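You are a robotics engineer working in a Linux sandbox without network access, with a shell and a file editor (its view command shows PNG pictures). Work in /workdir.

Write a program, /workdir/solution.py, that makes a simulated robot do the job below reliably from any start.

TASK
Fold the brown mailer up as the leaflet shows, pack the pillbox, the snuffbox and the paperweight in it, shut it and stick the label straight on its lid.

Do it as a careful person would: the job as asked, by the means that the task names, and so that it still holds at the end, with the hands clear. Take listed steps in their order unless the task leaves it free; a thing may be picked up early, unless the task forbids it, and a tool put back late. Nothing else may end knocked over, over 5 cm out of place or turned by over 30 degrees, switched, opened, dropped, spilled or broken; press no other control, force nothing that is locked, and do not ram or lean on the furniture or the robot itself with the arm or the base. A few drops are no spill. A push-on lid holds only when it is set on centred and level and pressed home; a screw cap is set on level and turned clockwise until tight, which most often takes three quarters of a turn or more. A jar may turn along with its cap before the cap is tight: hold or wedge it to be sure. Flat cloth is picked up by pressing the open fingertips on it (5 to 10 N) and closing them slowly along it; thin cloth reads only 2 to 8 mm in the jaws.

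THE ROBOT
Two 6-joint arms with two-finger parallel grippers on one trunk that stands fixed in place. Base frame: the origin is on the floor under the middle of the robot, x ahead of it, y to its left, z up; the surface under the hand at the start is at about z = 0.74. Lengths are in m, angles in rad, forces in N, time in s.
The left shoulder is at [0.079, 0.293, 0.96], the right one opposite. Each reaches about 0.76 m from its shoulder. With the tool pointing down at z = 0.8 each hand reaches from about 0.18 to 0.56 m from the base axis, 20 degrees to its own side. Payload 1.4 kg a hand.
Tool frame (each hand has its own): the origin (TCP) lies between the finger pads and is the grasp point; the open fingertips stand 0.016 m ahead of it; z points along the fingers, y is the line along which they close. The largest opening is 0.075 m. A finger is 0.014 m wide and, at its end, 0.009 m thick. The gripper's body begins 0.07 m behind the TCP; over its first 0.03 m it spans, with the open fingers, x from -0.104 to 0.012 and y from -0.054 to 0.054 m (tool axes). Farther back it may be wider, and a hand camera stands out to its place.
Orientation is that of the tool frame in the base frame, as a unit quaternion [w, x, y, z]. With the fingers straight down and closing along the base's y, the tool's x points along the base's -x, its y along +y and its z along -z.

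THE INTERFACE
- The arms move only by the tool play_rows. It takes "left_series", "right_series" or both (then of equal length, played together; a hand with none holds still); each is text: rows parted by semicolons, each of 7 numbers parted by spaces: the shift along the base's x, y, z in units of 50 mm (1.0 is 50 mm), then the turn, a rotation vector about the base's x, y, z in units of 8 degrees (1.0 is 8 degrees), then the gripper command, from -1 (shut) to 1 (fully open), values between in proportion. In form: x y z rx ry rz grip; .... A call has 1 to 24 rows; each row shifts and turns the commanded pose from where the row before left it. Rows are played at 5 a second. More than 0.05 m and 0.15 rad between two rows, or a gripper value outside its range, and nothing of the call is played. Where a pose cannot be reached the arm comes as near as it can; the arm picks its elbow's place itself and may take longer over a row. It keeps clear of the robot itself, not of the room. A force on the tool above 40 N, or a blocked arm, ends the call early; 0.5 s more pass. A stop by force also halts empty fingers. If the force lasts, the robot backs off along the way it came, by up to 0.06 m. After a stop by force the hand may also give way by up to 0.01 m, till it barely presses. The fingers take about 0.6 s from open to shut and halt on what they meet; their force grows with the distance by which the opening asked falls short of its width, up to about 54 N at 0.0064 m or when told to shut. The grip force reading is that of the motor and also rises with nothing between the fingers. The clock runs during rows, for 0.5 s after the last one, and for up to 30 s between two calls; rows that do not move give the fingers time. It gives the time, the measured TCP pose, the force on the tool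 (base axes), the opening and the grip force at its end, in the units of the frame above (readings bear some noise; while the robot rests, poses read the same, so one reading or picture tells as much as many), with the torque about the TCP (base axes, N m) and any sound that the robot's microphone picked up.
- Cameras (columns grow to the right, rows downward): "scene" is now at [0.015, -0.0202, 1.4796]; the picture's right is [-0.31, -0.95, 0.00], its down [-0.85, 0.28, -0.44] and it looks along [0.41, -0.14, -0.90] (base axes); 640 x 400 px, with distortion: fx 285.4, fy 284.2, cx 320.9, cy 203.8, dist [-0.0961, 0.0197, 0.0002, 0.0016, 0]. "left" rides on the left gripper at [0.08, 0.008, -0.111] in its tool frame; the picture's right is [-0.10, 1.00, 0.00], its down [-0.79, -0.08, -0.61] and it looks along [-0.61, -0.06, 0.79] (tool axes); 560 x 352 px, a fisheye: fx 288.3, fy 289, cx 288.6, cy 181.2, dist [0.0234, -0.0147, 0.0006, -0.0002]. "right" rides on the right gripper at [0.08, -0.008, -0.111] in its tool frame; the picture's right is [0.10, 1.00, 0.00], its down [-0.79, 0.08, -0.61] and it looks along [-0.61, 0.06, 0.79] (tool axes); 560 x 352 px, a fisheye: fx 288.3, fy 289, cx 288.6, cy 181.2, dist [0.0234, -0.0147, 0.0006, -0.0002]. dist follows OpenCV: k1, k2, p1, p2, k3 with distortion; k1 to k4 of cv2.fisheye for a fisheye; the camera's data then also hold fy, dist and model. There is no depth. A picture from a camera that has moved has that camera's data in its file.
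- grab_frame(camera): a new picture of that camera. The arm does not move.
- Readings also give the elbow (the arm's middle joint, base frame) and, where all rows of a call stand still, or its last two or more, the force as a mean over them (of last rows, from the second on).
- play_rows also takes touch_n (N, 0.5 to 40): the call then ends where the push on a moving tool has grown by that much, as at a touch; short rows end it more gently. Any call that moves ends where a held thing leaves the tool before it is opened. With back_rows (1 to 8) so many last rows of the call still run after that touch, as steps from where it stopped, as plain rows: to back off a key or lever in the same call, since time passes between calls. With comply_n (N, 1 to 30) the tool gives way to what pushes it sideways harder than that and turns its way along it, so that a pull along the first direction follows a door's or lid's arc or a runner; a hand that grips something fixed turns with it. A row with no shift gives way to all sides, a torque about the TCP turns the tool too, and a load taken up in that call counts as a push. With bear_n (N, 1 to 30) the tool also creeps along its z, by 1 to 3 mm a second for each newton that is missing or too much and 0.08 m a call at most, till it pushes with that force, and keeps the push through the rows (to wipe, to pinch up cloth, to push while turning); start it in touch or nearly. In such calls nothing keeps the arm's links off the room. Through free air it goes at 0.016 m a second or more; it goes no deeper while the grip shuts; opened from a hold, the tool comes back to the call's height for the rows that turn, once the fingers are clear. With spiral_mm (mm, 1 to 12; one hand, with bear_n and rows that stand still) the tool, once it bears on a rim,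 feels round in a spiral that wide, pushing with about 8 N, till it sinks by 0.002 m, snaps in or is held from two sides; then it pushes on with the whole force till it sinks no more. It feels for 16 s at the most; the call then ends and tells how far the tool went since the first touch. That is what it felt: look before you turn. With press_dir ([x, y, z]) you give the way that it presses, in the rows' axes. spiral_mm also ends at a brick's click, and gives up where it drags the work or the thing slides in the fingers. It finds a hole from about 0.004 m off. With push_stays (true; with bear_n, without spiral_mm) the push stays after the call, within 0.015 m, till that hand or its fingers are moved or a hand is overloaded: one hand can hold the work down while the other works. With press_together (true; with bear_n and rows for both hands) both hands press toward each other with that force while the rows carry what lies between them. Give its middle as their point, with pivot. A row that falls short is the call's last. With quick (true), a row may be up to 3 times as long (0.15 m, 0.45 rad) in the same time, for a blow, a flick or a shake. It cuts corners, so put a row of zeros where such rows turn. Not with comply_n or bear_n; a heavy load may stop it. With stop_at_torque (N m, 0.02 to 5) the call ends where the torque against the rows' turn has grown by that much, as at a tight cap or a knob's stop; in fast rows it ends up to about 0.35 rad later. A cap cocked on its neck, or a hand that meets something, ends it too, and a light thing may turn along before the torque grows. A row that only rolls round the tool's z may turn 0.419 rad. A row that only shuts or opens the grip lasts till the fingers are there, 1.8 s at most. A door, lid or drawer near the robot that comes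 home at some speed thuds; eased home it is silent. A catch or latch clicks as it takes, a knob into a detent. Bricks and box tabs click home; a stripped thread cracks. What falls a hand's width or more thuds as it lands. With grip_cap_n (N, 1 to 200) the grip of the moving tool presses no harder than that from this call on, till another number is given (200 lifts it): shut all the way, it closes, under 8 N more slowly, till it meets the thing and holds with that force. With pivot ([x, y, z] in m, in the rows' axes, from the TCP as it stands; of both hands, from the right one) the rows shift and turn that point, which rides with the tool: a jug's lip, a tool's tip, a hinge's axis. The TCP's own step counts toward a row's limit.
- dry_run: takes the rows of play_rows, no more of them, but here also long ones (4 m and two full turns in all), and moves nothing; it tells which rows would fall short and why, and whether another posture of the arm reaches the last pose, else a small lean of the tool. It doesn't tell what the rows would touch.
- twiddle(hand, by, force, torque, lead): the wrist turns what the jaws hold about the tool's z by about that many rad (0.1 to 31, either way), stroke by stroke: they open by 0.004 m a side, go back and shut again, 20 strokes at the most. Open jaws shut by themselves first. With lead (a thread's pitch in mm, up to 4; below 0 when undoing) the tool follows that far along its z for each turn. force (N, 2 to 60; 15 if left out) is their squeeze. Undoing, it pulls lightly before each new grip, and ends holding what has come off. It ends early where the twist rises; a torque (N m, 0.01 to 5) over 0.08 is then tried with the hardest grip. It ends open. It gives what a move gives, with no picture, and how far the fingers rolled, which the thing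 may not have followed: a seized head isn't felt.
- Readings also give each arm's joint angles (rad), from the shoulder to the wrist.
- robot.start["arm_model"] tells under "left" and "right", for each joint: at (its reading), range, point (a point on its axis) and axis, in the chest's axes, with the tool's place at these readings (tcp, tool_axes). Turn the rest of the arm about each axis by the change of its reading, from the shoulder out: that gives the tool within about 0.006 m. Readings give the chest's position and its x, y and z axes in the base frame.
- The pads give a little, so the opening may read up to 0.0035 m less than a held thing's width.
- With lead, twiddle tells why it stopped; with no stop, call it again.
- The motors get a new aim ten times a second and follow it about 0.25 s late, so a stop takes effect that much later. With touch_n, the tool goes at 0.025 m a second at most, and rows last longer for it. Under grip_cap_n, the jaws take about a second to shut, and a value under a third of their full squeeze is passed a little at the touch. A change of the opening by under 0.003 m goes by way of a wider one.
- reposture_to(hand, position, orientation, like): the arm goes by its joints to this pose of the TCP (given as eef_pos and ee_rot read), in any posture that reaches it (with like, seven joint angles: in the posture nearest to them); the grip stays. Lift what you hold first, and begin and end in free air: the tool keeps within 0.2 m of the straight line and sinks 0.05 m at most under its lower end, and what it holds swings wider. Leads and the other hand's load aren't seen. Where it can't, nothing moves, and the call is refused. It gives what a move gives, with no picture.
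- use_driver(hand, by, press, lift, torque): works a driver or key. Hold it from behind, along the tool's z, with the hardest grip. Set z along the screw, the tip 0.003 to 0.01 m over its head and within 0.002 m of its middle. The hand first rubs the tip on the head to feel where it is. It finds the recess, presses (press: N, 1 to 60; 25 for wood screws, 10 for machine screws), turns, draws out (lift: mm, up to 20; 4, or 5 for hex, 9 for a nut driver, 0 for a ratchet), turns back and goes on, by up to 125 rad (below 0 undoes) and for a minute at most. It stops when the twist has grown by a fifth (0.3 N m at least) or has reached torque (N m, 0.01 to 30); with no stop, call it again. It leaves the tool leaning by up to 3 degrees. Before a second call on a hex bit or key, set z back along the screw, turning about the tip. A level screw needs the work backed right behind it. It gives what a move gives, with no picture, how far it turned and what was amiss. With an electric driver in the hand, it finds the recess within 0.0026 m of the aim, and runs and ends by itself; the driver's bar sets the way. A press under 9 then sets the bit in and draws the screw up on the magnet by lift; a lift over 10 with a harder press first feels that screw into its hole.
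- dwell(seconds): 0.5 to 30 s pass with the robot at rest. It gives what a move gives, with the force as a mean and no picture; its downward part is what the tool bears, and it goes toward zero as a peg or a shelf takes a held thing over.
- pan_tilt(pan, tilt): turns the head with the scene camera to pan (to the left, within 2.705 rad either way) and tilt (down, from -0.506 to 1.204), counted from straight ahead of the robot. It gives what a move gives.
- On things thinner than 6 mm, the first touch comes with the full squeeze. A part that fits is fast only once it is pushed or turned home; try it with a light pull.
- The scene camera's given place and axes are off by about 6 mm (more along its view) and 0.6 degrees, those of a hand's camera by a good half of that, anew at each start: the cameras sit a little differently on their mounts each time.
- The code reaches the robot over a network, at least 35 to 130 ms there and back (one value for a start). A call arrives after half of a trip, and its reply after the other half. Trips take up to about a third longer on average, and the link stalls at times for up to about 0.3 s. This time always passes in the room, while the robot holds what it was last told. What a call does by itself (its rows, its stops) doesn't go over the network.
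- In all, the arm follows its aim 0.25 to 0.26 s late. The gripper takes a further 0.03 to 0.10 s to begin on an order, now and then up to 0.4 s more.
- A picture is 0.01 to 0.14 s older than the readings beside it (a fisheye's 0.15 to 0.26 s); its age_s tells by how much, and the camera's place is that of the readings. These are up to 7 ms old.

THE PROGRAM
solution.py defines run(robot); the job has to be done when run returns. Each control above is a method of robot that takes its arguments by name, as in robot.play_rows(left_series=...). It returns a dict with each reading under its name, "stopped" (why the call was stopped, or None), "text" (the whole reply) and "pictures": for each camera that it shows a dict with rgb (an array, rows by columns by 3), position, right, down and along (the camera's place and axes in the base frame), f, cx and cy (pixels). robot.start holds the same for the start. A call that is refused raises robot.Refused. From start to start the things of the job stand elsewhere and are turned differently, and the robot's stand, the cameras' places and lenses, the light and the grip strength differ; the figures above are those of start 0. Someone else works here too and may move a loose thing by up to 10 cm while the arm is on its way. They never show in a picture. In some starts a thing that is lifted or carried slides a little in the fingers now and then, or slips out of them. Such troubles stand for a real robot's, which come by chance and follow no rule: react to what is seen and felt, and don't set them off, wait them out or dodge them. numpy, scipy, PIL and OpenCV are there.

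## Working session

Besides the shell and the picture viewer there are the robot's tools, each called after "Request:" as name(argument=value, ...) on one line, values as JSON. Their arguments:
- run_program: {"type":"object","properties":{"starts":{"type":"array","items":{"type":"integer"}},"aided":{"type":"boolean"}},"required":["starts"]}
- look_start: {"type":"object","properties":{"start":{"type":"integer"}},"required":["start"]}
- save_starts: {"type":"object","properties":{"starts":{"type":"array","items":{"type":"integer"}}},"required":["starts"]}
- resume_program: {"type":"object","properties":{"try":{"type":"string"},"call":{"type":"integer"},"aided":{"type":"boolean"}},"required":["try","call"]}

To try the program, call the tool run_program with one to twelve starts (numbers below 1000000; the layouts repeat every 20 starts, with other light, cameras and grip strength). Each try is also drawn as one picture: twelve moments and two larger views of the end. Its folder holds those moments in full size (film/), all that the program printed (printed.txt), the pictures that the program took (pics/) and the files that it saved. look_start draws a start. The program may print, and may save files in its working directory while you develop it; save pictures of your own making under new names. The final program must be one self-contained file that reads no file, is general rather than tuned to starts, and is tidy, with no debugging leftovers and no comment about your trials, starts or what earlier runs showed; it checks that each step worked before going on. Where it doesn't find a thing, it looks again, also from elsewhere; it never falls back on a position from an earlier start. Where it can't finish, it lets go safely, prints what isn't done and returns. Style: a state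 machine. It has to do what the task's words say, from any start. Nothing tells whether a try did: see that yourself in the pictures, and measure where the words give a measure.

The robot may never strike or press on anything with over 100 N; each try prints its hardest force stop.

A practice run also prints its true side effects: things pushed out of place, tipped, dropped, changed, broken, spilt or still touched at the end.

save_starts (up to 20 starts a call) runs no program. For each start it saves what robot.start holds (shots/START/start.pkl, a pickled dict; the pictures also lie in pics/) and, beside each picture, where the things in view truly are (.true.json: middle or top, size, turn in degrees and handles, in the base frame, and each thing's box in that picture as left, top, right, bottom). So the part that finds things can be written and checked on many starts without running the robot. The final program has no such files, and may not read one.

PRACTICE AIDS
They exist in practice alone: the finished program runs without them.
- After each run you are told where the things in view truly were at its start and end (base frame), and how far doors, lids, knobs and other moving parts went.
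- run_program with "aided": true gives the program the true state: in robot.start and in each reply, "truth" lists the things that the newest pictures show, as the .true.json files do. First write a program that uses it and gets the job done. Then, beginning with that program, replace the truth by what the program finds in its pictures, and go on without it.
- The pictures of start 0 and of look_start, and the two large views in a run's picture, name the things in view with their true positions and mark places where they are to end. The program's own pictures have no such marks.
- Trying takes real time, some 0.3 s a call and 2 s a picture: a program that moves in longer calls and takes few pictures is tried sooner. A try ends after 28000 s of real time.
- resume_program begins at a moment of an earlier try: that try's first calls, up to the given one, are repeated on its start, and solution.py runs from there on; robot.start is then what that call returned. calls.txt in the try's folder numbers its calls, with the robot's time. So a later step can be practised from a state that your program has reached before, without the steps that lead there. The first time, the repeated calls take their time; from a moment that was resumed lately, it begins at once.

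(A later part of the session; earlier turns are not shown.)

```bash
cd /workdir; cat src/c0_model.py src/e_moves.py; cat dev/harness.py dev/x1.py
```

```text
# -------------------------------------------------------------- the mailer

# The mailer's frame lies under the middle of its floor: u towards the lid, v to the left, z up.
CARD = 2.8
WALL_U, LID_U, TUCK_U = 51.5, 106.1, 206.1
EAR_V, WING_V, OUTER_V, TOP_V, INNER_V, TIP_V = 94.9, 87.0, 98.4, 153.3, 160.1, 213.9

Panel = namedtuple('Panel', 'parent hinge axis outline')


def make_panels():
    """Each panel as it lies in the flat blank (mm); a positive angle folds it up."""
    def mirrored(half):
        return half + [(u, -v) for u, v in half[::-1]]

    panels = {
        'floor': (None, (0, 0), EX, mirrored([(WALL_U, OUTER_V), (-WALL_U, OUTER_V)])),
        'front': ('floor', (-WALL_U, 0), EY, mirrored([(-WALL_U, EAR_V), (-106.7, EAR_V)])),
        'back': ('floor', (WALL_U, 0), -EY, mirrored([(LID_U, EAR_V), (WALL_U, EAR_V)])),
        'lid': ('back', (LID_U, 0), -EY, mirrored([(TUCK_U, WING_V), (LID_U, WING_V)])),
        'tuck': ('lid', (TUCK_U, 0), -EY, mirrored([(256.2, 61), (250, 77), (235, 82.9), (TUCK_U, 82.9)]))}
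    ear = [(104.5, EAR_V), (103.6, 118.7), (88.6, 142.9), (55, 142.9), (55, EAR_V)]
    sided = {
        'front ear': ('front', EAR_V, [(-u, v) for u, v in ear[::-1]]),
        'back ear': ('back', EAR_V, ear),
        'wing': ('lid', WING_V, [(200, WING_V), (184.5, 133.6), (152.3, 133.6), (132.4, 121.2), (116, 105), (108.5, WING_V)]),
        'outer': ('floor', OUTER_V, [(52.9, OUTER_V), (52.9, TOP_V), (-52.9, TOP_V), (-52.9, OUTER_V)]),
        'top': ('outer', TOP_V, [(49, TOP_V), (49, INNER_V), (-49, INNER_V), (-49, TOP_V)]),
        'inner': ('top', INNER_V, [(48.9, INNER_V), (46.3, TIP_V), (-46.3, TIP_V), (-48.9, INNER_V)])}
    for hand, side in SIDE.items():
        for name, (parent, hinge, outline) in sided.items():
            parent = f'{hand} {parent}' if parent in sided else parent
            panels[f'{hand} {name}'] = (parent, (0, side * hinge), side * EX, [(u, side * v) for u, v in outline[::side]])
    return {name: Panel(parent, np.r_[hinge, CARD / 2] * MM, axis, np.c_[outline, [CARD / 2] * len(outline)] * MM)
            for name, (parent, hinge, axis, outline) in panels.items()}


PANELS = make_panels()


class Mailer:
    """Where the mailer stands and how far each of its hinges is folded (degrees)."""

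    def __init__(self, pose, angles=()):
        self.pose = pose
        self.angles = dict.fromkeys(PANELS, 0.0) | dict(angles)

    def __getitem__(self, name):
        return self.angles[name]

    def folded(self, angles):
        return Mailer(self.pose, self.angles | angles)

    def side(self, hand):
        return Side(self.pose, hand)

    def panel_poses(self):
        """For each panel, the placement that takes it from the flat blank to where it is."""
        poses = {None: self.pose}
        for name, panel in PANELS.items():
            R = about(panel.axis, self[name])
            poses[name] = poses[panel.parent] * Pose(panel.hinge - R @ panel.hinge, R)
        del poses[None]
        return poses


# ------------------------------------------------------------ basic moves

class Side:
    """The mailer's frame as one hand sees it, in mm: u towards the lid, w out to that hand's side, z up.

    An attitude is (yaw, lean along u, lean along w), in degrees; yaw 90 has the hand's camera outwards.
    A fourth angle, if given, pitches the hand so placed towards the lid.
    """

    def __init__(self, box, hand):
        self.box, self.hand, self.sign = box, hand, SIDE[hand]

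    def pose(self, point, att):
        yaw, ahead, out, pitch = (*att, 0)[:4]
        axes = attitude(-self.sign * yaw, np.hypot(ahead, out), np.degrees(np.arctan2(self.sign * out, ahead)))
        return self.box * Pose(np.multiply(point, (MM, self.sign * MM, MM)), about(EY, pitch) @ axes)

    def vector(self, parts):
        return self.box.R @ np.multiply(parts, (1, self.sign, 1))

    def wrench(self, push, lever=(0, 0, 0)):
        """Force and torque at the tip point for a push that acts `lever` away from it."""
        return np.r_[self.vector(push), np.cross(self.vector(lever) * MM, self.vector(push))]

    def leg(self, point, att, push=(0, 0, 0), gap=None):
        return Leg(self.pose(point, att), None if gap is None else gap * MM, self.wrench(push))

    def reach(self, att, direction):
        """How far the shut, rounded fingertips stand out from the tip point in this direction."""
        x, y, z = self.pose((0, 0, 0), att).R.T @ self.vector(direction)
        return 2 * abs(x) + 4.5 * abs(y) + 3 * (1 - z)

    def local(self, point):
        return self.box.local(point) * (1, self.sign, 1) / MM


def tilted(yaw, lean):
    """The attitude of a hand that leans towards its camera, so that its two fingertips stay level."""
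    return yaw, -lean * cosd(yaw), lean * sind(yaw)


def hold_down(rig, side, point, att, force=24.0, gap=0, height=70):
    """Press on the card with the fingertips."""
    point, push = np.array(point, float), -force * EZ if np.isscalar(force) else force
    rows = rig.swing(side.hand, side.pose(point + height * EZ, att), gap * MM)
    rows += rig.line(side.hand, [side.leg(point + 12 * EZ, att)], after=rows[-1])
    rows += rig.line(side.hand, [side.leg(point, att), side.leg(point, att, push)], 0.04, after=rows[-1])
    return rig.play({side.hand: rows})


def let_up(rig, hand, shift):
    """Rows that take the push off and draw the hand back."""
    return rig.line(hand, [Leg(None, push=NO_PUSH), rig.aimed(hand).shifted(shift)], 0.12)


def stroke(rig, hand, legs, speed=0.06, spin=35.0):
    """Move one hand through legs while the other, if it holds the card down, takes up its sideways push."""
    rows = {hand: rig.line(hand, legs, speed, spin)}
    holder, before = rig.row[OTHER[hand]], rig.row[hand].push[:3]
    if holder.push[2] < -5:
        lever = rig.aimed(hand).p - rig.aimed(OTHER[hand]).p
        change = [row.push[:3] - before for row in rows[hand]]
        rows[OTHER[hand]] = [holder._replace(push=holder.push - np.r_[0.35 * c[:2], 0, 0, 0, 0.45 * np.cross(lever, c)[2]]) for c in change]
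    return rig.play(rows)


DRAG_FOLLOWS = 0.82
FLAT_HOLDS = [((u, 80, CARD), (8, ahead, 10)) for ahead in (0, -10, 10) for u in (80, 115, 45, 15)]
STRIP_HOLDS = [((-22, 188, CARD), (yaw, ahead, 14)) for ahead in (0, 8, -8) for yaw in (8, 20)]


def drag_blank(rig, box, goal, holds):
    """Press on the card with both hands and draw it to the goal. It slips, so the hands go a little farther.

    Each hand takes the first of the holds, each a point and an attitude, that leaves it room.
    """
    step, above, legs = box.step_to(goal) / DRAG_FOLLOWS, {}, {}
    count = 1 + int(abs(step[5]) / 0.15)
    for hand in HANDS:
        way = [Side(box.nudged(step * k / count), hand) for k in range(count + 1)]
        point, att = max(holds, key=lambda hold: min(0.04, rig.room(hand, [way[0].pose(*hold), way[-1].pose(*hold)])))
        above[hand] = rig.swing(hand, way[0].pose(point + 70 * EZ, att), 0)
        stops = [side.leg(point, att, -7 * EZ) for side in way]
        rubs = [np.r_[3.5 * unit(b.pose.p - a.pose.p + 1e-9), 0, 0, 0] for a, b in zip(stops, stops[1:])]
        legs[hand] = [way[0].leg(point + 10 * EZ, att), way[0].leg(point, att), stops[0]]
        legs[hand] += [stop._replace(push=stop.push + rub) for stop, rub in zip(stops, rubs[:1] + rubs)]
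        legs[hand] += [stops[-1], Leg(None, push=NO_PUSH), way[-1].pose(point + 60 * EZ, att)]
    rig.play(above)
    return rig.play(rig.together(legs, 0.06))


def slide_box(rig, box, goal):
    """Clamp the shut box between the hands by its side walls and slide it to the goal."""
    step, legs, above = box.step_to(goal), {}, {}
    count, wall = 1 + int(abs(step[5]) / 0.15), np.array([0, 100, 32])
    for hand in HANDS:
        way = [Side(box.nudged(step * k / count), hand) for k in range(count + 1)]
        first, last = way[0], way[-1]
        att = max(((yaw, ahead, 16) for ahead in (0, -8, 8, -15, 15) for yaw in (8, 0, 16)),
                  key=lambda att: min(0.02, rig.room(hand, [first.pose(wall + 15 * EY, att), last.pose(wall + 15 * EY, att)])))
        above[hand] = rig.swing(hand, first.pose(wall + (0, 15, 71), att), 0)
        clamps = [side.leg(wall + 5 * EY, att, -5 * EY) for side in way]
        rubs = [np.r_[1.5 * unit(b.pose.p - a.pose.p + 1e-9), 0, 0, 0] for a, b in zip(clamps, clamps[1:])]
        legs[hand] = [first.leg(wall + (0, 15, 11), att), first.leg(wall + 13 * EY, att), clamps[0]]
        legs[hand] += [clamp._replace(push=clamp.push + rub) for clamp, rub in zip(clamps, rubs[:1] + rubs)]
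        legs[hand] += [clamps[-1], *(last.leg(wall + way_out, att) for way_out in ((0, 8, 1), (0, 18, 5), (0, 20, 61)))]
    rig.play(above)
    return rig.play(rig.together(legs, 0.05))


# ---- DEV HARNESS
import pickle, os, time, traceback, inspect, sys, types
np.set_printoptions(linewidth=200, suppress=True, precision=1)
TRUE_NAME={'front':'front wall','back':'back wall','lid':'lid','tuck':'tuck flap'}
CENTRE={'front':(-78.9,0),'back':(78.9,0),'lid':(156.2,0),'tuck':(230.2,0)}
for _h in HANDS:
    for _a,_b,_c in (('front ear','front ear',(-77.7,117.3)),('back ear','back ear',(77.7,117.3)),('wing','lid wing',(157,106.8)),('outer','outer wall',(0,126)),('top','wall top',(0,156.8)),('inner','inner wall',(0,187))):
        TRUE_NAME[_h+' '+_a]=_h+' '+_b; CENTRE[_h+' '+_a]=(_c[0],_c[1]*SIDE[_h])
CFG=dict(truth=True,stop=None,resume=None,snap=True)
_LOG=[None]
def log(*a):
    if _LOG[0] is None: _LOG[0]=open(CFG.get('log','log.txt'),'w')
    print(*a,file=_LOG[0],flush=True)
SPENT,CALLS=Counter(),Counter()
class Spy:
    def __init__(s, robot, n=0):
        s.r=robot; s.start=robot.start; s.Refused=robot.Refused; s.n=n; s.truth={}; s.now={}; s.clock=0; s.take(robot.start)
    def take(s,r):
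        s.clock=r.get('clock',s.clock)
        if r.get('truth'):
            s.now={t['name'].replace('brown mailer ',''):t for t in r['truth']}
            for k in ('brown mailer','label feeder','label','pillbox','snuffbox','paperweight'):
                if k in s.now and k in s.truth and k!='label':
                    d=np.linalg.norm(np.subtract(s.now[k]['centre'],s.truth[k]['centre']))
                    if d>0.02: log('   MOVED',k,'%d mm'%(d*1000),s.now[k]['centre'],s.now[k]['yaw'],s.now[k]['tilt'],'call',s.n)
            s.truth.update(s.now)
    def __getattr__(s, name):
        def call(**k):
            s.n+=1
            t0=time.time(); r=getattr(s.r,name)(**k); SPENT[name]+=time.time()-t0; CALLS[name]+=1
            if name!='dry_run': s.take(r)
            if name in('play_rows','dwell'):
                ex=[l for l in r['text'].split('\n') if l and not l.startswith(('left_','right_','clock','chest','head','left joints','right joints','stops so far'))]
                if ex or r['stopped']: log('   [call %d]'%s.n,r['stopped'],ex)
            return r
        return call
def _mkpose(p,R): return Pose(p,R)
_m=types.ModuleType('devmod'); _m._mkpose=_mkpose; _mkpose.__module__='devmod'; sys.modules['devmod']=_m
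Pose.__reduce__=lambda s:(_mkpose,(s.p,s.R))
def short(n): return ''.join({'right':'R','left':'L','outer':'o','inner':'i','top':'t','front':'F','back':'B','ear':'e','wing':'w'}.get(w,w) for w in n.split())
def fmt_angles(a,hide=()): return ' '.join('%s=%d'%(short(n),round(v)) for n,v in a.items() if abs(v)>=1 and n not in hide)
def true_angles(T): return {n:T[k]['now'] for n,k in TRUE_NAME.items() if k in T}
def true_mailer(T,now=None):
    now=now or T; A=true_angles(T); P=Mailer(Pose(),A).panel_poses()
    pairs=[(P[n].apply(np.r_[CENTRE[n],1.4]*MM),now[k]['centre']) for n,k in TRUE_NAME.items() if k in now and ('wing' not in n and n not in('lid','tuck') and 'ear' not in n or abs(A.get('back',0))<1)]
    if 'brown mailer' in now: pairs+=[(np.zeros(3),now['brown mailer']['centre'])]*2
    if len(pairs)<3: return None
    a,b=(np.array(x)[:,:2] for x in zip(*pairs)); a0,b0=a-a.mean(0),b-b.mean(0)
    yaw=np.degrees(np.arctan2((a0[:,0]*b0[:,1]-a0[:,1]*b0[:,0]).sum(),(a0*b0).sum()))
    if np.sqrt((a0**2).sum())<0.1 and 'brown mailer' in now: yaw=now['brown mailer']['yaw']+90
    return Mailer(Pose.level(*(b.mean(0)-about(EZ,yaw)[:2,:2]@a.mean(0)),yaw),A)
def fmt_pose(p): return '(%.1f %.1f %.1f)'%(p.p[0]*1000,p.p[1]*1000,p.yaw)
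def status(rig,hide=()):
    s=rig.robot; m=true_mailer(s.truth,s.now)
    return fmt_angles(true_angles(s.truth),hide)+(' | '+fmt_pose(m.pose)+(' t%d'%s.now['brown mailer']['tilt'] if s.now.get('brown mailer',{}).get('tilt') else '') if m else '')
def pack_view(v): return dict(rgb=v.rgb,focal=v.focal,centre=v.centre,dist=v.dist,fisheye=v.fisheye,pose=(v.pose.p,v.pose.R),name=v.name)
def unpack_view(d): return View(dict(rgb=d['rgb'],f=d['focal'][0],fy=d['focal'][1],cx=d['centre'][0]+.5,cy=d['centre'][1]+.5,dist=d['dist'],model='fisheye' if d['fisheye'] else ''),Pose(*d['pose']),d['name'])
JOB=[None]
def snap(rig,views,tag,**kw):
    if CFG['snap']:
        pickle.dump(dict(views=[pack_view(v) for v in views],truth=rig.robot.truth,now=rig.robot.now,off=getattr(JOB[0],'off',Pose()),
        hands={h:(rig.tip(h).p,rig.tip(h).R,rig.opening(h),rig.joints(h)) for h in HANDS},**kw),open('snap_%04d_%s.pkl'%(rig.robot.n,tag),'wb'))
def unsnap(path):
    d=pickle.load(open(path,'rb'))
    if 'views' in d: d['views']=[unpack_view(v) for v in d['views']]
    else: d['views']=[unpack_view(d)]
    return d
def checkpoint(job,state):
    rig=job.rig; r=dict(rig.__dict__); r.pop('robot'); r.pop('play',None); r['reply']={k:v for k,v in rig.reply.items() if k!='pictures'}
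    r['row']={h:tuple(x) for h,x in rig.row.items()}; r['arms']={h:a.__dict__ for h,a in rig.arms.items()}
    j={k:v for k,v in job.__dict__.items() if k not in('rig','eyes')}
    j['mailer']=job.mailer and (job.mailer.pose,job.mailer.angles); j['hold']=job.hold and tuple(job.hold)
    pickle.dump(dict(rig=r,job=j,n=rig.robot.n,state=state,truth=rig.robot.truth),open('ck_%d.pkl'%rig.robot.n,'wb'))
def restore(robot,path):
    d=pickle.load(open(path,'rb')); rig=Rig.__new__(Rig); rig.__dict__.update(d['rig'])
    for h in HANDS:
        a=Arm.__new__(Arm); a.__dict__.update(rig.arms[h]); rig.arms[h]=a
    rig.row={h:Row(*r) for h,r in rig.row.items()}; rig.robot=Spy(robot,d['n']); rig.robot.truth=d['truth']|rig.robot.truth
    if robot.start.get('clock',0)>0:
        old,rig.reply=rig.reply,robot.start
        for h in HANDS:
            off=np.linalg.norm(np.subtract(old[h+'_eef_pos'],rig.reply[h+'_eef_pos']))
            if off>0.003: print('REPLAY OFF',h,off); rig.settle(h)
    job=Job(types.SimpleNamespace(start=d['start'])) if 'start' in d else Job.__new__(Job)
    job.__dict__.update(DEFAULTS); job.__dict__.update(d['job']); job.rig=rig; job.eyes=Eyes(rig)
    job.mailer=job.mailer and Mailer(*job.mailer); job.hold=job.hold and Hold(*job.hold)
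    return job,d['state']
DEFAULTS={}
def watch_plays(job):
    rig=job.rig; orig=rig.play
    def play(rows,*a,**k):
        ok=orig(rows,*a,**k); f=sys._getframe(1)
        while f.f_code.co_name in('move','grip','stroke','play'): f=f.f_back
        box=job.mailer.pose if job.mailer else Pose()
        log('  %3d %s:%d'%(rig.robot.n,f.f_code.co_name,f.f_lineno-f.f_code.co_firstlineno),'' if ok else 'STOP',
            *['%s%s d%s g%d'%(h[0],Side(box,h).local(rig.tip(h).p).round().astype(int),(Side(box,h).local(rig.aimed(h).p)-Side(box,h).local(rig.tip(h).p)).round().astype(int),rig.opening(h)*1000) for h in rows],'|',status(rig,HIDE[0]))
        return ok
    rig.play=play
HIDE=[()]
def true_spots(rig):
    T=rig.robot.truth; off=getattr(JOB[0],'off',Pose())
    return {n:off*Pose.level(*T[n]['centre'][:2],T[n]['yaw'],T[n]['foot_top_z'][0]) for n in THINGS if n in T}
def true_label(rig):
    t=rig.robot.truth['label']; return getattr(JOB[0],'off',Pose())*Pose.level(*t['centre'][:2],t['yaw']+90,LABEL_Z)
class TrueEyes(Eyes):
    def find_blank(s,attempt):
        rig=s.rig; est=Eyes.find_blank(s,attempt); rig.scene_error=Pose()
        v=rig.look('scene'); b=true_mailer(rig.robot.truth,rig.robot.now).pose
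        log('blank',fmt_pose(b),'seen',est and fmt_pose(est))
        cam,_=camera_from_blank(v,b,v.pose,(12,8,5,3,3),(0.006,0.01))
        if cam is not None: rig.scene_error=v.pose.inverse()*cam; v.pose=cam
        snap(rig,[v],'blank'); return b
    def survey(s,mailer,expected):
        V=s.watch(mailer.pose); snap(s.rig,V,'survey',before=(mailer.pose,mailer.angles),expected=expected)
        return true_mailer(s.rig.robot.truth,s.rig.robot.now) or Mailer(mailer.pose,true_angles(s.rig.robot.truth))
    def find_things(s,mailer):
        rig=s.rig; rig.play({'right':rig.swing('right',PARK['right']),'left':rig.swing('left',looking_at('left',np.array([0.42,0.27,TABLE_Z]),0,0,0,0.36),OPENING)})
        snap(rig,[rig.look('left',steady=True),rig.look('scene')],'things',before=(mailer.pose,mailer.angles)); return true_spots(rig)
    def look_closely(s,name,spot,grasp):
        rig=s.rig; rig.play({'left':rig.swing('left',grasp_pose(spot.p,grasp)*Pose((0,0,-0.07)),OPENING)})
        snap(rig,[rig.look('left',steady=True)],'close',name=name); return true_spots(rig)[name]
    def find_label(s,attempt):
        rig=s.rig; rig.play({'right':rig.swing('right',looking_at('right',np.array([0.40,-0.37,LABEL_Z]),0,0,0,0.30),OPENING)})
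        snap(rig,[rig.look('right',steady=True),rig.look('scene')],'feeder'); return true_label(rig)
    def look_at_label(s,label):
        rig=s.rig; rig.play({'right':rig.swing('right',looking_at('right',label.p,label.yaw,0,0,0.19),OPENING)})
        snap(rig,[rig.look('right',steady=True)],'label'); return true_label(rig)
def run(robot):
    t0=time.time(); state='find_blank'
    if CFG['resume']: job,state=restore(robot,CFG['resume']); state=CFG.get('state',state)
    else: job=Job(Spy(robot))
    JOB[0]=job
    if CFG['truth']: job.eyes=TrueEyes(job.rig)
    if 'eyes' in CFG: job.eyes=CFG['eyes'](job.rig)
    watch_plays(job); rig=job.rig; last=None; trail=[]
    try:
        if 'before' in CFG: CFG['before'](job)
        while state and state!=CFG['stop']:
            if rig.robot.n!=last: checkpoint(job,state)
            last=rig.robot.n
            if len(job.locked)==2: HIDE[0]=[n for n in PANELS if 'ear' in n or n.split()[-1] in STRIP]
            nxt=getattr(job,state)()
            if rig.robot.n!=last:
                log('== %s from call %d t=%d real=%d:'%(state,last,rig.robot.clock,time.time()-t0),status(rig)); trail.append(state)
            state=nxt and nxt.__name__
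        checkpoint(job,state)
        if 'after' in CFG: CFG['after'](job)
    except Failure as e: print('FAILURE',state,e); log('FAILURE',state,e)
    except Exception: print(traceback.format_exc()[-500:]); log(traceback.format_exc())
    print('end at',state,'t=%d real=%d cpu=%d'%(rig.robot.clock,time.time()-t0,time.process_time()),status(rig))
    log('spent',{k:(CALLS[k],round(v)) for k,v in SPENT.items()})
    print('repeats',{k:v for k,v in job.attempts.items() if v>1})

def drag_blank(rig, box, goal, u, w, press, rub=0.5, speed=0.05):
    step, above, legs, ends = box.step_to(goal), {}, {}, {}
    count, point = 1 + int(abs(step[5]) / 0.15), np.array([u, w, CARD])
    for hand in HANDS:
        way = [Side(box.nudged(step * k / count), hand) for k in range(count + 1)]
        att = max(((yaw, ahead, 6) for ahead in (0, -8, 8, -15, 15) for yaw in (8, 0, 16, 30)),
                  key=lambda att: min(0.02, rig.room(hand, [way[0].pose(point, att), way[-1].pose(point, att)])))
        above[hand] = rig.swing(hand, way[0].pose(point + 70 * EZ, att), 0)
        stops = [side.leg(point, att, -press * EZ) for side in way]
        rubs = [np.r_[rub * press * unit(b.pose.p - a.pose.p + 1e-9), 0, 0, 0] for a, b in zip(stops, stops[1:])]
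        legs[hand] = [way[0].leg(point + 10 * EZ, att), way[0].leg(point, att), stops[0]]
        legs[hand] += [stop._replace(push=stop.push + r) for stop, r in zip(stops, rubs[:1] + rubs)]
        ends[hand] = stops[-1]
    rig.play(above)
    rig.play(rig.together({h: legs[h][:3] for h in HANDS}, 0.05))
    ok = rig.play(rig.together({h: legs[h][3:] for h in HANDS}, speed))
    legs = {}
    for hand in HANDS:
        here = Pose(np.r_[rig.tip(hand).p[:2], ends[hand].pose.p[2]], ends[hand].pose.R)
        legs[hand] = [ends[hand]._replace(pose=here), Leg(None, push=NO_PUSH), here.shifted(0.06 * EZ)]
    rig.play(rig.together(legs, 0.1))
    return ok

def trial(job):
    rig=job.rig
    for press,goal in ((4,(0.30,0.122,0)),(4,(0.36,0.04,20)),(7,(0.27,0.1,-20)),(2.5,(0.30,0.03,0)),(4,(0.30,0.05,2)),(7,(0.30,0.122,0))):
        g=Pose.level(*goal); drag_blank(rig,job.mailer.pose,g,72,110,press)
        job.mailer=true_mailer(rig.robot.truth,rig.robot.now)
        print(press,goal,fmt_pose(job.mailer.pose))
CFG.update(resume='/workdir/runs/084_start12/ck_118.pkl',before=trial,stop='centre_blank')
```

```bash
cd /workdir; for s in 23 30; do echo "--- $s"; grep -n -A60 "== place_box\|== pack_things" runs/086_start$s/log.txt | tail -n 75 | cut -c1-190 | tail -n 62; done 2>/dev/null | head -130
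```

```text
--- 23
338-  409 look:2  l[-69 158 221] d[-1  2 -1] g74 | F=88 B=86 lid=3 tuck=-1 | (394.4 -1.6 -0.3)
339:== place_box from call 402 t=735 real=1302: F=88 B=86 lid=3 tuck=-1 LFe=89 LBe=89 Lo=90 Lt=81 Li=99 RFe=89 RBe=89 Ro=90 Rt=81 Ri=98 | (394.4 -1.6 -0.3)
340-  412 block_box:5  r[-36 104  28] d[0 0 0] g0 | F=88 B=86 lid=3 tuck=-1 | (395.0 0.0 -0.7)
341-  413 fold_wing:11  l[ 56 112 110] d[ 0  2 -1] g35 | F=88 B=86 lid=3 tuck=-1 | (395.0 0.2 -0.6)
342-  414 fold_wing:12  l[ 57 113 108] d[-1  1  1] g1 | F=88 B=86 lid=2 tuck=-1 | (395.0 0.2 -0.6)
343-  415 fold_wing:13  l[ 57 113 108] d[-1  1  1] g1 | F=88 B=86 lid=2 tuck=-1 | (395.0 0.2 -0.6)
344-  416 fold_wing:14  l[ 40  73 112] d[ 3 -9 -2] g1 | F=88 B=86 lid=3 tuck=-13 Lw=144 | (392.7 0.7 2.2) t1
345-  418 fold_wing:16  l[ 31  92 109] d[-2 -6  1] g1 | F=88 B=86 lid=4 tuck=-1 Lw=88 | (395.0 0.7 1.2)
346-  419 fold_wing:17  l[ -7  86 144] d[-1  2 -1] g24 | F=88 B=86 lid=4 tuck=-1 Lw=84 | (395.0 0.7 1.2)
347-  420 unblock_box:1  r[-35 164  78] d[-1  0  0] g0 | F=88 B=86 lid=4 tuck=-1 Lw=84 | (395.0 0.6 1.2)
348-  421 watch:3  l[-71 158 222] d[ 1  2 -2] g75 r[-70 161 221] d[ 0 -1 -1] g75 | F=88 B=86 lid=4 tuck=-1 Lw=84 | (395.0 0.6 1.2)
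349-  423 look:2  l[-72 158 222] d[ 2  2 -2] g75 | F=88 B=86 lid=4 tuck=-1 Lw=84 | (395.0 0.6 1.2)
350-== fold_wings from call 411 t=764 real=1360: F=88 B=86 lid=4 tuck=-1 LFe=89 LBe=89 Lw=84 Lo=90 Lt=81 Li=99 RFe=89 RBe=89 Ro=90 Rt=81 Ri=98 | (395.0 0.6 1.2)
351-  426 block_box:5  l[-35 106  28] d[-1 -2  0] g0 | F=88 B=86 lid=4 tuck=-1 Lw=84 | (396.2 -1.1 1.8)
352-  427 fold_wing:11  r[ 57 114 108] d[-2  0  1] g35 | F=88 B=86 lid=4 tuck=-1 Lw=84 | (396.0 -1.3 1.8)
353-  428 fold_wing:12  r[ 57 114 108] d[-1  0  1] g2 | F=88 B=86 lid=4 tuck=-1 Lw=84 Rw=1 | (396.8 -1.3 2.0)
354-  429 fold_wing:13  r[ 57 114 108] d[-1  0  1] g2 | F=88 B=86 lid=4 tuck=-1 Lw=84 Rw=1 | (396.8 -1.3 2.0)
355-  430 fold_wing:14  r[ 40  70 114] d[ 3 -6 -5] g2 | F=88 B=85 lid=1 tuck=-14 Lw=84 Rw=145 | (391.9 -1.4 -1.3) t2
356-  432 fold_wing:16  r[ 32  90 109] d[-3 -4  0] g2 | F=88 B=85 lid=4 tuck=-1 Lw=84 Rw=92 | (396.0 -0.9 0.6)
357-  433 fold_wing:17  r[ -9  88 142] d[0 0 1] g23 | F=88 B=85 lid=4 tuck=-1 Lw=84 Rw=85 | (396.0 -0.9 0.6)
358-  434 unblock_box:1  l[-36 162  79] d[ 0  2 -1] g0 | F=88 B=85 lid=4 tuck=-1 Lw=84 Rw=85 | (396.0 -0.9 0.6)
359-  435 watch:3  l[-70 160 219] d[0 0 1] g74 r[-70 161 220] d[ 0 -1  0] g74 | F=88 B=85 lid=4 tuck=-1 Lw=84 Rw=85 | (396.0 -0.9 0.6)
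360-  437 look:2  l[-70 160 220] d[0 0 0] g74 | F=88 B=85 lid=4 tuck=-1 Lw=84 Rw=85 | (396.0 -0.9 0.6)
361-== fold_wings from call 425 t=794 real=1414: F=88 B=85 lid=4 tuck=-1 LFe=89 LBe=89 Lw=84 Lo=90 Lt=81 Li=98 RFe=89 RBe=89 Rw=85 Ro=90 Rt=81 Ri=98 | (396.0 -0.9 0.6)
362-  440 fold_tuck:11  r[ 61  36 164] d[-3 -1  0] g43 | F=88 B=85 lid=4 tuck=-1 Lw=84 Rw=85 | (396.0 -0.9 0.7)
363-  441 fold_tuck:12  r[ 59  36 162] d[-1 -1  2] g2 | F=88 B=85 lid=4 tuck=2 Lw=84 Rw=85 | (397.2 -1.0 0.9)
364-  442 fold_tuck:13  r[ 59  36 162] d[-1 -1  2] g2 | F=88 B=85 lid=4 tuck=2 Lw=84 Rw=85 | (397.2 -1.0 0.9)
365-  443 fold_tuck:14  r[ 51  36 154] d[ 0 -1  4] g2 | F=88 B=83 lid=8 tuck=79 Lw=84 Rw=85 | (398.1 -0.6 0.6)
366-  445 fold_tuck:16  r[ 54  37 159] d[-1 -2  2] g2 | F=88 B=83 lid=6 tuck=46 Lw=84 Rw=85 | (397.1 -0.6 0.6)
367-  446 fold_tuck:17  r[ 54  37 160] d[-2 -2  2] g30 | F=88 B=83 lid=4 tuck=44 Lw=84 Rw=85 | (397.1 -0.6 0.6)
368-  447 fold_tuck:18  r[  8  35 204] d[0 0 1] g30 | F=88 B=83 lid=4 tuck=44 Lw=84 Rw=85 | (397.1 -0.6 0.6)
369-  448 watch:3  l[-70 160 219] d[0 0 1] g74 r[-70 159 220] d[0 1 0] g74 | F=88 B=83 lid=4 tuck=44 Lw=84 Rw=85 | (397.0 -0.6 0.6)
370-  450 look:2  l[-70 160 219] d[0 0 1] g74 | F=88 B=83 lid=4 tuck=44 Lw=84 Rw=85 | (397.0 -0.6 0.6)
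371-== fold_tuck from call 439 t=818 real=1456: F=88 B=83 lid=4 tuck=44 LFe=89 LBe=89 Lw=84 Lo=90 Lt=81 Li=98 RFe=89 RBe=89 Rw=85 Ro=90 Rt=81 Ri=98 | (397.0 -0.6 0.6)
372-  453 shut_lid:4  r[ 63   9 185] d[ 0 -4 -4] g58 | F=88 B=83 lid=4 tuck=54 Lw=84 Rw=85 | (399.3 2.8 1.5)
373-  454 shut_lid:5  r[ 11  10 125] d[ 3 -5  6] g36 | F=88 B=91 lid=19 tuck=118 Lw=84 Rw=85 | (399.0 2.8 1.3)
374-   [call 455] stopped in row 5 (right hand): the held thing left the tool; the commanded pose is now the measured one ['stopped in row 5 (right hand): the held thing left the tool; the c
375-  458 shut_lid:6  r[ 25   8 123] d[-1 -3  2] g17 | F=88 B=91 lid=10 tuck=156 Lw=84 Rw=85 | (395.1 3.6 0.5)
376-  458 shut_lid:6  r[ 25   8 123] d[-1 -3  2] g17 | F=88 B=91 lid=10 tuck=156 Lw=84 Rw=85 | (395.1 3.6 0.5)
377-  460 shut_lid:8  r[  7  10 113] d[-10  -5   2] g30 | F=88 B=91 lid=17 tuck=145 Lw=84 Rw=85 | (389.2 3.9 -0.8)
378-  461 shut_lid:9  r[-10   7  86] d[-17  -2 -13] g31 | F=88 B=91 lid=39 tuck=144 Lw=87 Rw=87 | (387.6 4.3 -1.6)
379-  462 shut_lid:13  r[-13   8  83] d[-14  -3 -10] g31 | F=88 B=91 lid=41 tuck=143 Lw=87 Rw=87 | (387.2 4.3 -1.4)
380-  463 shut_lid:13  r[-27  12  64] d[ 0 -7  9] g31 | F=88 B=91 lid=68 tuck=145 Lw=88 Rw=88 | (386.0 2.0 -1.4)
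381-  464 shut_lid:14  r[-23  -1  79] d[-21   6 -20] g47 | F=88 B=91 lid=61 tuck=121 Lw=88 Rw=88 | (394.1 12.9 -0.0)
382-  466 shut_lid:16  r[-39   5 122] d[-5  0 -3] g45 | F=88 B=91 lid=46 tuck=92 Lw=88 Rw=88 | (394.1 13.2 -0.0)
383-  467 watch:3  l[-71 160 219] d[1 0 1] g74 r[-70 162 221] d[ 0 -2 -1] g75 | F=88 B=91 lid=38 tuck=92 Lw=87 Rw=87 | (393.9 12.7 -0.1)
384-  469 look:2  l[-71 160 219] d[1 0 1] g74 | F=88 B=91 lid=38 tuck=92 Lw=87 Rw=87 | (393.9 12.7 -0.1)
385-== shut_lid from call 452 t=853 real=1517: F=88 B=91 lid=38 tuck=92 LFe=89 LBe=89 Lw=87 Lo=90 Lt=81 Li=98 RFe=89 RBe=90 Rw=87 Ro=90 Rt=81 Ri=98 | (393.9 12.7 -0.1)
386-  472 shut_lid:4  r[ 62   5 181] d[1 0 0] g59 | F=88 B=91 lid=38 tuck=92 Lw=87 Rw=87 | (394.0 12.9 -0.1)
387-  473 shut_lid:5  r[  3  18 106] d[ 11 -13  25] g37 | F=88 B=91 lid=55 tuck=92 Lw=88 Rw=88 | (394.0 12.9 -0.1)
388-  474 shut_lid:6  r[ 10  18 104] d[ 14 -13  21] g17 | F=88 B=91 lid=52 tuck=92 Lw=88 Rw=88 | (394.0 12.9 -0.1)
389-  476 shut_lid:8  r[ -3  14 101] d[ 1 -9 13] g30 | F=88 B=91 lid=59 tuck=92 Lw=88 Rw=88 | (387.2 12.2 -2.8)
390-  477 shut_lid:9  r[-22  14  75] d[-5 -9 -2] g29 | F=91 B=91 lid=85 tuck=57 Lw=89 Rw=89 | (387.0 12.2 -3.0)
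391-   MOVED brown mailer 24 mm [0.363, 0.016, 0.741] -99.0 0 call 478
392-   MOVED pillbox 28 mm [0.37, -0.039, 0.754] -124.0 0 call 478
393-   MOVED snuffbox 23 mm [0.355, 0.016, 0.754] 81.0 0 call 478
394-  478 shut_lid:14  r[-34   8  63] d[-10  -3  -4] g45 | F=91 B=91 lid=85 tuck=59 Lw=89 Rw=89 | (363.1 16.1 -9.4)
395-  480 shut_lid:16  r[-43   7 118] d[-1 -2  1] g45 | F=91 B=91 lid=54 tuck=74 Lw=88 Rw=88 | (361.8 16.0 -10.1)
396-  481 watch:3  l[-71 159 220] d[1 1 0] g74 r[-69 161 219] d[-1 -1  1] g74 | F=91 B=91 lid=54 tuck=74 Lw=88 Rw=88 | (361.7 16.0 -10.1)
397-  483 look:2  l[-71 160 220] d[1 0 0] g74 | F=91 B=91 lid=54 tuck=74 Lw=88 Rw=88 | (361.7 16.0 -10.1)
398-== shut_lid from call 471 t=883 real=1566: F=91 B=91 lid=54 tuck=74 LFe=89 LBe=89 Lw=88 Lo=90 Lt=81 Li=98 RFe=89 RBe=90 Rw=88 Ro=90 Rt=81 Ri=98 | (361.8 16.0 -10.1)
399-  486 shut_lid:4  r[ 63   6 180] d[ 0 -1  1] g59 | F=91 B=91 lid=54 tuck=74 Lw=88 Rw=88 | (361.8 16.0 -10.1)
--- 30
350-  421 look:2  l[-70 159 222] d[ 0  1 -2] g74 | F=89 B=88 Rw=1 | (390.6 -0.2 -0.3)
351:== place_box from call 414 t=740 real=1251: F=89 B=88 LFe=89 LBe=89 Lo=90 Lt=86 Li=93 RFe=89 RBe=89 Rw=1 Ro=90 Rt=84 Ri=95 | (390.6 -0.2 -0.3)
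352-  424 block_box:5  r[-37 104  28] d[1 0 0] g0 | F=89 B=88 Rw=1 | (391.0 0.8 -0.6)
353-  425 fold_wing:11  l[ 53 113 110] d[ 1  1 -1] g35 | F=89 B=88 Rw=1 | (391.0 0.8 -0.6)
354-  426 fold_wing:12  l[ 54 113 109] d[0 1 0] g2 | F=89 B=88 lid=1 Rw=1 | (391.0 0.8 -0.6)
355-  427 fold_wing:13  l[ 54 113 109] d[0 1 0] g2 | F=89 B=88 lid=1 Rw=1 | (391.0 0.8 -0.6)
356-  428 fold_wing:14  l[ 35  68 115] d[ 5 -5 -6] g1 | F=89 B=88 lid=-1 tuck=-16 Lw=146 Rw=1 | (386.2 1.9 2.7) t2
357-  430 fold_wing:16  l[ 29  88 110] d[-2 -2 -1] g2 | F=89 B=88 lid=2 tuck=-5 Lw=93 Rw=1 | (391.9 0.8 0.1)
358-  431 fold_wing:17  l[ -9  88 143] d[-1  0  0] g23 | F=89 B=88 lid=2 tuck=-5 Lw=85 Rw=1 | (392.0 0.8 -0.0)
359-  432 unblock_box:1  r[-36 165  78] d[ 0 -1  0] g0 | F=89 B=88 lid=2 tuck=-5 Lw=85 Rw=1 | (392.0 0.8 0.0)
360-  433 watch:3  l[-69 161 220] d[-1 -1  0] g75 r[-71 161 220] d[ 1 -1  0] g74 | F=89 B=88 lid=2 tuck=-5 Lw=85 Rw=1 | (392.0 0.8 0.0)
361-  435 look:2  l[-69 161 220] d[-1 -1  0] g75 | F=89 B=88 lid=2 tuck=-5 Lw=85 Rw=1 | (392.0 0.8 0.0)
362-== fold_wings from call 423 t=769 real=1308: F=89 B=88 lid=2 tuck=-5 LFe=89 LBe=89 Lw=85 Lo=90 Lt=86 Li=93 RFe=89 RBe=89 Rw=1 Ro=90 Rt=84 Ri=95 | (392.0 0.8 0.0)
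363-  438 block_box:5  l[-34 104  29] d[-2  0 -1] g0 | F=89 B=88 lid=1 tuck=-5 Lw=85 Rw=1 | (392.3 -0.4 0.3)
364-  439 fold_wing:11  r[ 55 114 110] d[0 0 0] g36 | F=89 B=88 lid=1 tuck=-5 Lw=85 Rw=1 | (392.3 -0.4 0.3)
365-  440 fold_wing:12  r[ 55 114 110] d[0 0 0] g1 | F=89 B=88 lid=2 tuck=-5 Lw=85 | (393.0 -0.6 0.6)
366-  441 fold_wing:13  r[ 55 114 110] d[0 0 0] g1 | F=89 B=88 lid=2 tuck=-5 Lw=85 | (393.0 -0.6 0.6)
367-  442 fold_wing:14  r[ 37  71 115] d[ 5 -7 -6] g2 | F=89 B=88 tuck=-16 Lw=85 Rw=145 | (387.4 -1.7 -3.3) t1
368-  444 fold_wing:16  r[ 30  90 110] d[-2 -4 -1] g1 | F=89 B=88 lid=2 tuck=-5 Lw=85 Rw=92 | (393.0 -1.2 -0.6)
369-  445 fold_wing:17  r[-10  89 142] d[ 1 -1  1] g23 | F=89 B=88 lid=2 tuck=-5 Lw=85 Rw=84 | (393.0 -1.2 -0.6)
370-  446 unblock_box:1  l[-35 164  79] d[-1  0 -1] g0 | F=89 B=88 lid=1 tuck=-5 Lw=85 Rw=84 | (393.0 -1.2 -0.6)
371-  447 watch:3  l[-68 160 221] d[-2  0 -1] g75 r[-70 160 221] d[ 0  0 -1] g75 | F=89 B=88 lid=1 tuck=-5 Lw=85 Rw=84 | (393.0 -1.2 -0.6)
372-  449 look:2  l[-68 160 221] d[-2  0 -1] g75 | F=89 B=88 lid=1 tuck=-5 Lw=85 Rw=84 | (393.0 -1.2 -0.6)
373-== fold_wings from call 437 t=797 real=1358: F=89 B=88 lid=1 tuck=-5 LFe=89 LBe=89 Lw=85 Lo=90 Lt=86 Li=93 RFe=89 RBe=89 Rw=84 Ro=90 Rt=84 Ri=95 | (393.0 -1.2 -0.6)
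374-  452 fold_tuck:11  r[ 56  35 164] d[-1  0  0] g44 | F=89 B=87 lid=1 tuck=-5 Lw=85 Rw=84 | (393.1 -1.1 -0.7)
375-  453 fold_tuck:12  r[ 56  36 164] d[ 0 -1  0] g1 | F=89 B=87 lid=3 tuck=2 Lw=85 Rw=84 | (394.2 -1.6 -0.8)
376-  454 fold_tuck:13  r[ 56  36 164] d[ 0 -1  0] g1 | F=89 B=87 lid=3 tuck=2 Lw=85 Rw=84 | (394.2 -1.6 -0.8)
377-  455 fold_tuck:14  r[ 50  37 154] d[-1 -2  3] g1 | F=89 B=87 lid=3 tuck=80 Lw=85 Rw=84 | (394.2 -2.0 -0.2)
378-  457 fold_tuck:16  r[ 52  37 160] d[-2 -2  1] g1 | F=89 B=87 lid=2 tuck=46 Lw=85 Rw=84 | (394.0 -1.6 -0.6)
379-  458 fold_tuck:17  r[ 51  37 160] d[-1 -2  1] g29 | F=89 B=87 lid=1 tuck=45 Lw=85 Rw=84 | (394.0 -1.6 -0.6)
380-  459 fold_tuck:18  r[  5  36 202] d[ 1 -1  3] g29 | F=89 B=87 lid=1 tuck=45 Lw=85 Rw=84 | (394.0 -1.6 -0.6)
381-  460 watch:3  l[-68 159 222] d[-2  1 -2] g75 r[-70 162 220] d[ 0 -2  0] g75 | F=89 B=87 lid=1 tuck=45 Lw=85 Rw=84 | (394.0 -1.6 -0.6)
382-  462 look:2  l[-68 159 222] d[-2  1 -2] g75 | F=89 B=87 lid=1 tuck=45 Lw=85 Rw=84 | (394.0 -1.6 -0.6)
383-== fold_tuck from call 451 t=821 real=1396: F=89 B=87 lid=1 tuck=45 LFe=89 LBe=89 Lw=85 Lo=90 Lt=86 Li=93 RFe=89 RBe=89 Rw=84 Ro=90 Rt=84 Ri=95 | (394.0 -1.6 -0.6)
384-  465 shut_lid:4  r[ 65   7 182] d[-2 -2 -2] g59 | F=89 B=87 lid=2 tuck=47 Lw=85 Rw=84 | (394.0 -1.6 -0.6)
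385-  466 shut_lid:5  r[ 10   9 128] d[ 4 -4  3] g35 | F=89 B=91 lid=19 tuck=116 Lw=85 Rw=84 | (393.7 -1.6 -0.9)
386-  467 shut_lid:6  r[ 20   9 122] d[ 4 -4  3] g17 | F=89 B=91 lid=13 tuck=155 Lw=85 Rw=84 | (390.2 -2.0 -1.5)
387-  469 shut_lid:8  r[  8   9 114] d[-11  -4   0] g29 | F=89 B=91 lid=19 tuck=141 Lw=85 Rw=84 | (390.1 -2.0 -1.6)
388-  470 shut_lid:9  r[-22   9  73] d[-5 -4  0] g29 | F=89 B=91 lid=64 tuck=141 Lw=88 Rw=88 | (389.1 -2.1 -1.9)
389-  471 shut_lid:14  r[-37   9  59] d[-8 -4  1] g45 | F=89 B=91 lid=91 tuck=91 Lw=89 Rw=89 | (388.0 -2.1 -2.0)
390-  473 shut_lid:16  r[-41   9 118] d[-3 -4  1] g45 | F=89 B=91 lid=89 tuck=91 Lw=89 Rw=89 | (388.0 -2.1 -2.0)
391-  474 watch:3  l[-69 159 222] d[-1  1 -2] g75 r[-70 161 220] d[ 0 -1  0] g75 | F=89 B=91 lid=89 tuck=91 Lw=89 Rw=89 | (388.0 -2.2 -2.0)
392-  476 look:2  l[-69 159 222] d[-1  1 -2] g75 | F=89 B=91 lid=89 tuck=91 Lw=89 Rw=89 | (388.0 -2.2 -2.0)
393-== shut_lid from call 464 t=851 real=1447: F=89 B=91 lid=89 tuck=91 LFe=89 LBe=89 Lw=89 Lo=90 Lt=86 Li=93 RFe=89 RBe=89 Rw=89 Ro=90 Rt=84 Ri=95 | (388.0 -2.3 -2.0)
394-  479 slide_box:15  l[  0 113 104] d[ 0  2 -1] g0 r[  1 114 103] d[-1  1  0] g0 | F=89 B=91 lid=89 tuck=91 Lw=89 Rw=89 | (388.0 -2.3 -2.0)
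395-  481 slide_box:16  l[-37 106  92] d[ 0 -1  1] g0 r[ 92 102  91] d[-1 -4  2] g0 | F=89 B=91 lid=76 tuck=101 Lw=88 Rw=88 | (417.3 -1.6 29.9)
396-  482 watch:3  l[-70 160 219] d[0 0 1] g74 r[-71 163 217] d[ 1 -3  3] g74 | F=89 B=91 lid=76 tuck=101 Lw=88 Rw=88 | (417.3 -1.6 29.9)
397-  484 look:2  l[-70 160 219] d[0 0 1] g74 | F=89 B=91 lid=76 tuck=101 Lw=88 Rw=88 | (417.3 -1.6 29.9)
398-   MOVED brown mailer 28 mm [0.417, -0.002, 0.741] -60.0 0 call 485
399-== turn_box from call 478 t=865 real=1467: F=89 B=91 lid=76 tuck=101 LFe=89 LBe=89 Lw=88 Lo=90 Lt=86 Li=93 RFe=89 RBe=89 Rw=88 Ro=90 Rt=84 Ri=95 | (417.2 -1.7 29.9)
400-  487 park:1  l[ 46 435 230] d[0 2 0] g74 r[-353  258  229] d[ 1 -1  1] g74 | F=89 B=91 lid=76 tuck=101 Lw=88 Rw=88 | (417.2 -1.7 29.9)
401-  488 look_at_label:1  r[-324  343  119] d[2 1 1] g74 | F=89 B=91 lid=76 tuck=101 Lw=88 Rw=88 | (417.2 -1.7 29.9)
402-  489 look:2  r[-324  343  119] d[2 0 1] g74 | F=89 B=91 lid=76 tuck=101 Lw=88 Rw=88 | (417.2 -1.7 29.9)
403-   MOVED pillbox 54 mm [0.451, -0.038, 0.754] -81.0 0 call 490
404-  492 take_label:4  r[-343  338   72] d[ 1 -2  1] g29 | F=89 B=91 lid=76 tuck=101 Lw=88 Rw=88 | (417.2 -1.7 29.9)
405-  493 take_label:5  r[-344  338   90] d[-5 -4 -7] g0 | F=89 B=91 lid=76 tuck=101 Lw=88 Rw=88 | (417.2 -1.7 29.9)
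406-  494 take_label:6  r[-344  338   90] d[-5 -4 -7] g0 | F=89 B=91 lid=76 tuck=101 Lw=88 Rw=88 | (417.2 -1.7 29.9)
407-  495 take_label:7  r[-334  339  165] d[0 0 0] g0 | F=89 B=91 lid=76 tuck=101 Lw=88 Rw=88 | (417.2 -1.7 29.9)
408-== take_label from call 486 t=886 real=1491: F=89 B=91 lid=76 tuck=101 LFe=89 LBe=89 Lw=88 Lo=90 Lt=86 Li=93 RFe=89 RBe=89 Rw=88 Ro=90 Rt=84 Ri=95 | (417.2 -1.7 29.9)
409-  496 stick_label:2  r[-28  28 127] d[ 0 -2  0] g0 | F=89 B=91 lid=76 tuck=101 Lw=88 Rw=88 | (417.1 -1.7 29.9)
410-  497 lay_label:7  r[-20  26  73] d[-4  0 -7] g0 | F=89 B=91 lid=83 tuck=96 Lw=89 Rw=89 | (418.1 -0.7 29.9)
411-  498 hold_down:6  l[ 29 -26  62] d[ 1  0 -3] g0 | F=89 B=91 lid=83 tuck=96 Lw=89 Rw=89 | (418.1 -0.7 29.9)
```

```bash
cd /workdir; ls runs/086_start23 runs/086_start23/film | head -120 | tr '\n' ' '; cat shots/0/pics/*scene*.true.json 2>/dev/null | head -c 3000
```

```text
runs/086_start23: calls.txt ck_0.pkl ck_109.pkl ck_118.pkl ck_126.pkl ck_133.pkl ck_148.pkl ck_160.pkl ck_168.pkl ck_186.pkl ck_199.pkl ck_216.pkl ck_233.pkl ck_247.pkl ck_259.pkl ck_271.pkl ck_291.pkl ck_303.pkl ck_315.pkl ck_32.pkl ck_338.pkl ck_358.pkl ck_378.pkl ck_398.pkl ck_4.pkl ck_402.pkl ck_411.pkl ck_425.pkl ck_439.pkl ck_452.pkl ck_471.pkl ck_485.pkl ck_500.pkl ck_60.pkl ck_64.pkl ck_79.pkl ck_94.pkl film film.png log.txt pics printed.txt snap_0004_blank.pkl snap_0032_blank.pkl snap_0060_blank.pkl snap_0064_feeder.pkl snap_0068_things.pkl snap_0071_close.pkl snap_0083_things.pkl snap_0086_close.pkl snap_0098_things.pkl snap_0101_close.pkl snap_0113_things.pkl snap_0118_survey.pkl snap_0126_survey.pkl snap_0133_survey.pkl snap_0148_survey.pkl snap_0160_survey.pkl snap_0168_survey.pkl snap_0186_survey.pkl snap_0199_survey.pkl snap_0216_survey.pkl snap_0233_survey.pkl snap_0247_survey.pkl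 snap_0259_survey.pkl snap_0271_survey.pkl snap_0291_survey.pkl snap_0303_survey.pkl snap_0315_survey.pkl snap_0338_survey.pkl snap_0342_things.pkl snap_0345_close.pkl snap_0358_survey.pkl snap_0362_things.pkl snap_0365_close.pkl snap_0378_survey.pkl snap_0382_things.pkl snap_0385_close.pkl snap_0398_survey.pkl snap_0402_things.pkl snap_0411_survey.pkl snap_0425_survey.pkl snap_0439_survey.pkl snap_0452_survey.pkl snap_0471_survey.pkl snap_0485_survey.pkl snap_0500_survey.pkl solution.py  runs/086_start23/film: 00_0s.png 01_56s.png 02_106s.png 03_181s.png 04_305s.png 05_410s.png 06_539s.png 07_643s.png 08_717s.png 09_764s.png 10_853s.png 11_914s.png {"time_s": 0.0, "things": [{"name": "brown mailer", "centre": [0.33, -0.073, 0.741], "size": [0.196, 0.103, 0.003], "yaw": -83.0, "tilt": 0, "foot_top_z": [0.74, 0.743], "box": [263, 190, 342, 249]}, {"name": "pillbox", "centre": [0.241, 0.11, 0.751], "size": [0.04, 0.04, 0.022], "yaw": -53.0, "tilt": 0, "foot_top_z": [0.74, 0.762], "box": [236, 258, 253, 276]}, {"name": "brown mailer inside", "top": [0.333, -0.073, 0.743], "size": [0.152, 0.076], "yaw": -83.0}, {"name": "snuffbox", "centre": [0.573, 0.23, 0.751], "size": [0.034, 0.05, 0.022], "yaw": 42.0, "tilt": 0, "foot_top_z": [0.74, 0.762], "box": [174, 166, 187, 185]}, {"name": "paperweight", "centre": [0.346, 0.192, 0.751], "size": [0.038, 0.038, 0.023], "yaw": 153.0, "tilt": 0, "foot_top_z": [0.74, 0.763], "box": [199, 232, 215, 248]}, {"name": "label", "centre": [0.425, -0.435, 0.815], "size": [0.05, 0.075, 0.0], "yaw": -109.0, "tilt": 0, "foot_top_z": [0.815, 0.816], "box": [401, 133, 422, 154]}, {"name": "brown mailer right outer wall", "centre": [0.344, -0.198, 0.741], "moves": "turns", "axis": [-0.99, -0.12, 0.0], "pivot": [0.341, -0.171, 0.741], "now": -0.0, "shut_open":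 [90.0, 0.0], "box": [327, 182, 360, 220]}, {"name": "brown mailer right wall top", "centre": [0.348, -0.229, 0.741], "moves": "turns", "axis": [-0.99, -0.12, 0.0], "pivot": [0.347, -0.225, 0.741], "now": -0.0, "shut_open": [90.0, 0.0], "box": [343, 183, 361, 211]}, {"name": "brown mailer right back ear", "centre": [0.42, -0.181, 0.741], "handles": [[0.418, -0.198, 0.741]], "moves": "turns", "axis": [-0.99, -0.12, 0.0], "pivot": [0.42, -0.158, 0.741], "now": 0.0, "shut_open": [90.0, 0.0], "box": [318, 174, 339, 190]}, {"name": "brown mailer right inner wall", "centre": [0.351, -0.259, 0.741], "handles": [[0.353, -0.278, 0.741]], "moves": "turns", "axis": [-0.99, -0.12, 0.0], "pivot": [0.348, -0.232, 0.741], "now": -0.0, "shut_open": [90.0, 0.0], "box": [346, 178, 377, 210]}, {"name": "brown mailer left inner wall", "centre": [0.308, 0.113, 0.742], "handles": [[0.306, 0.132, 0.742]], "moves": "turns", "axis": [0.99, 0.12, 0.0], "pivot": [0.311, 0.086, 0.741], "now": 0.0, "shut_open": [90.0, 0.0], "box": [224, 226, 254, 265]}, {"name": "brown mailer right front ear", "centre": [0.266, -0.199, 0.741], "handles": [[0.272, -0.215, 0.741]], "moves": "turns", "axis": [-0.99, -0.12, 0.0], "pivot": [0.261, -0.177, 0.741], "now": -0.0, "shut_open": [90.0, 0.0], "box": [342, 215, 362, 236]}, {"name": "brown mailer left wall top", "centre": [0.311, 0.083, 0.741], "moves": "turns", "axis": [0.99, 0.12, 0.0], "pivot": [0.312, 0.079, 0.741], "now": -0.0, "shut_open": [90.0, 0.0], "box": [243, 225, 257, 258]}, {"name": "brown mailer back wall", "centre": [0.408, -0.064, 0.741], "moves": "turns", "axis": [0.12, -0.99, 0.0], "pivot": [0.381, -0.067, 0.741], "now": 0.0, "shut_open": [90.0, 0.0], "box": [257, 176, 326, 216]}, {"name": "brown mailer left back ear", "centre": [0.393, 0.052, 0.741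], "handles": [[0.387, 0.069, 0.741]], "mov
```

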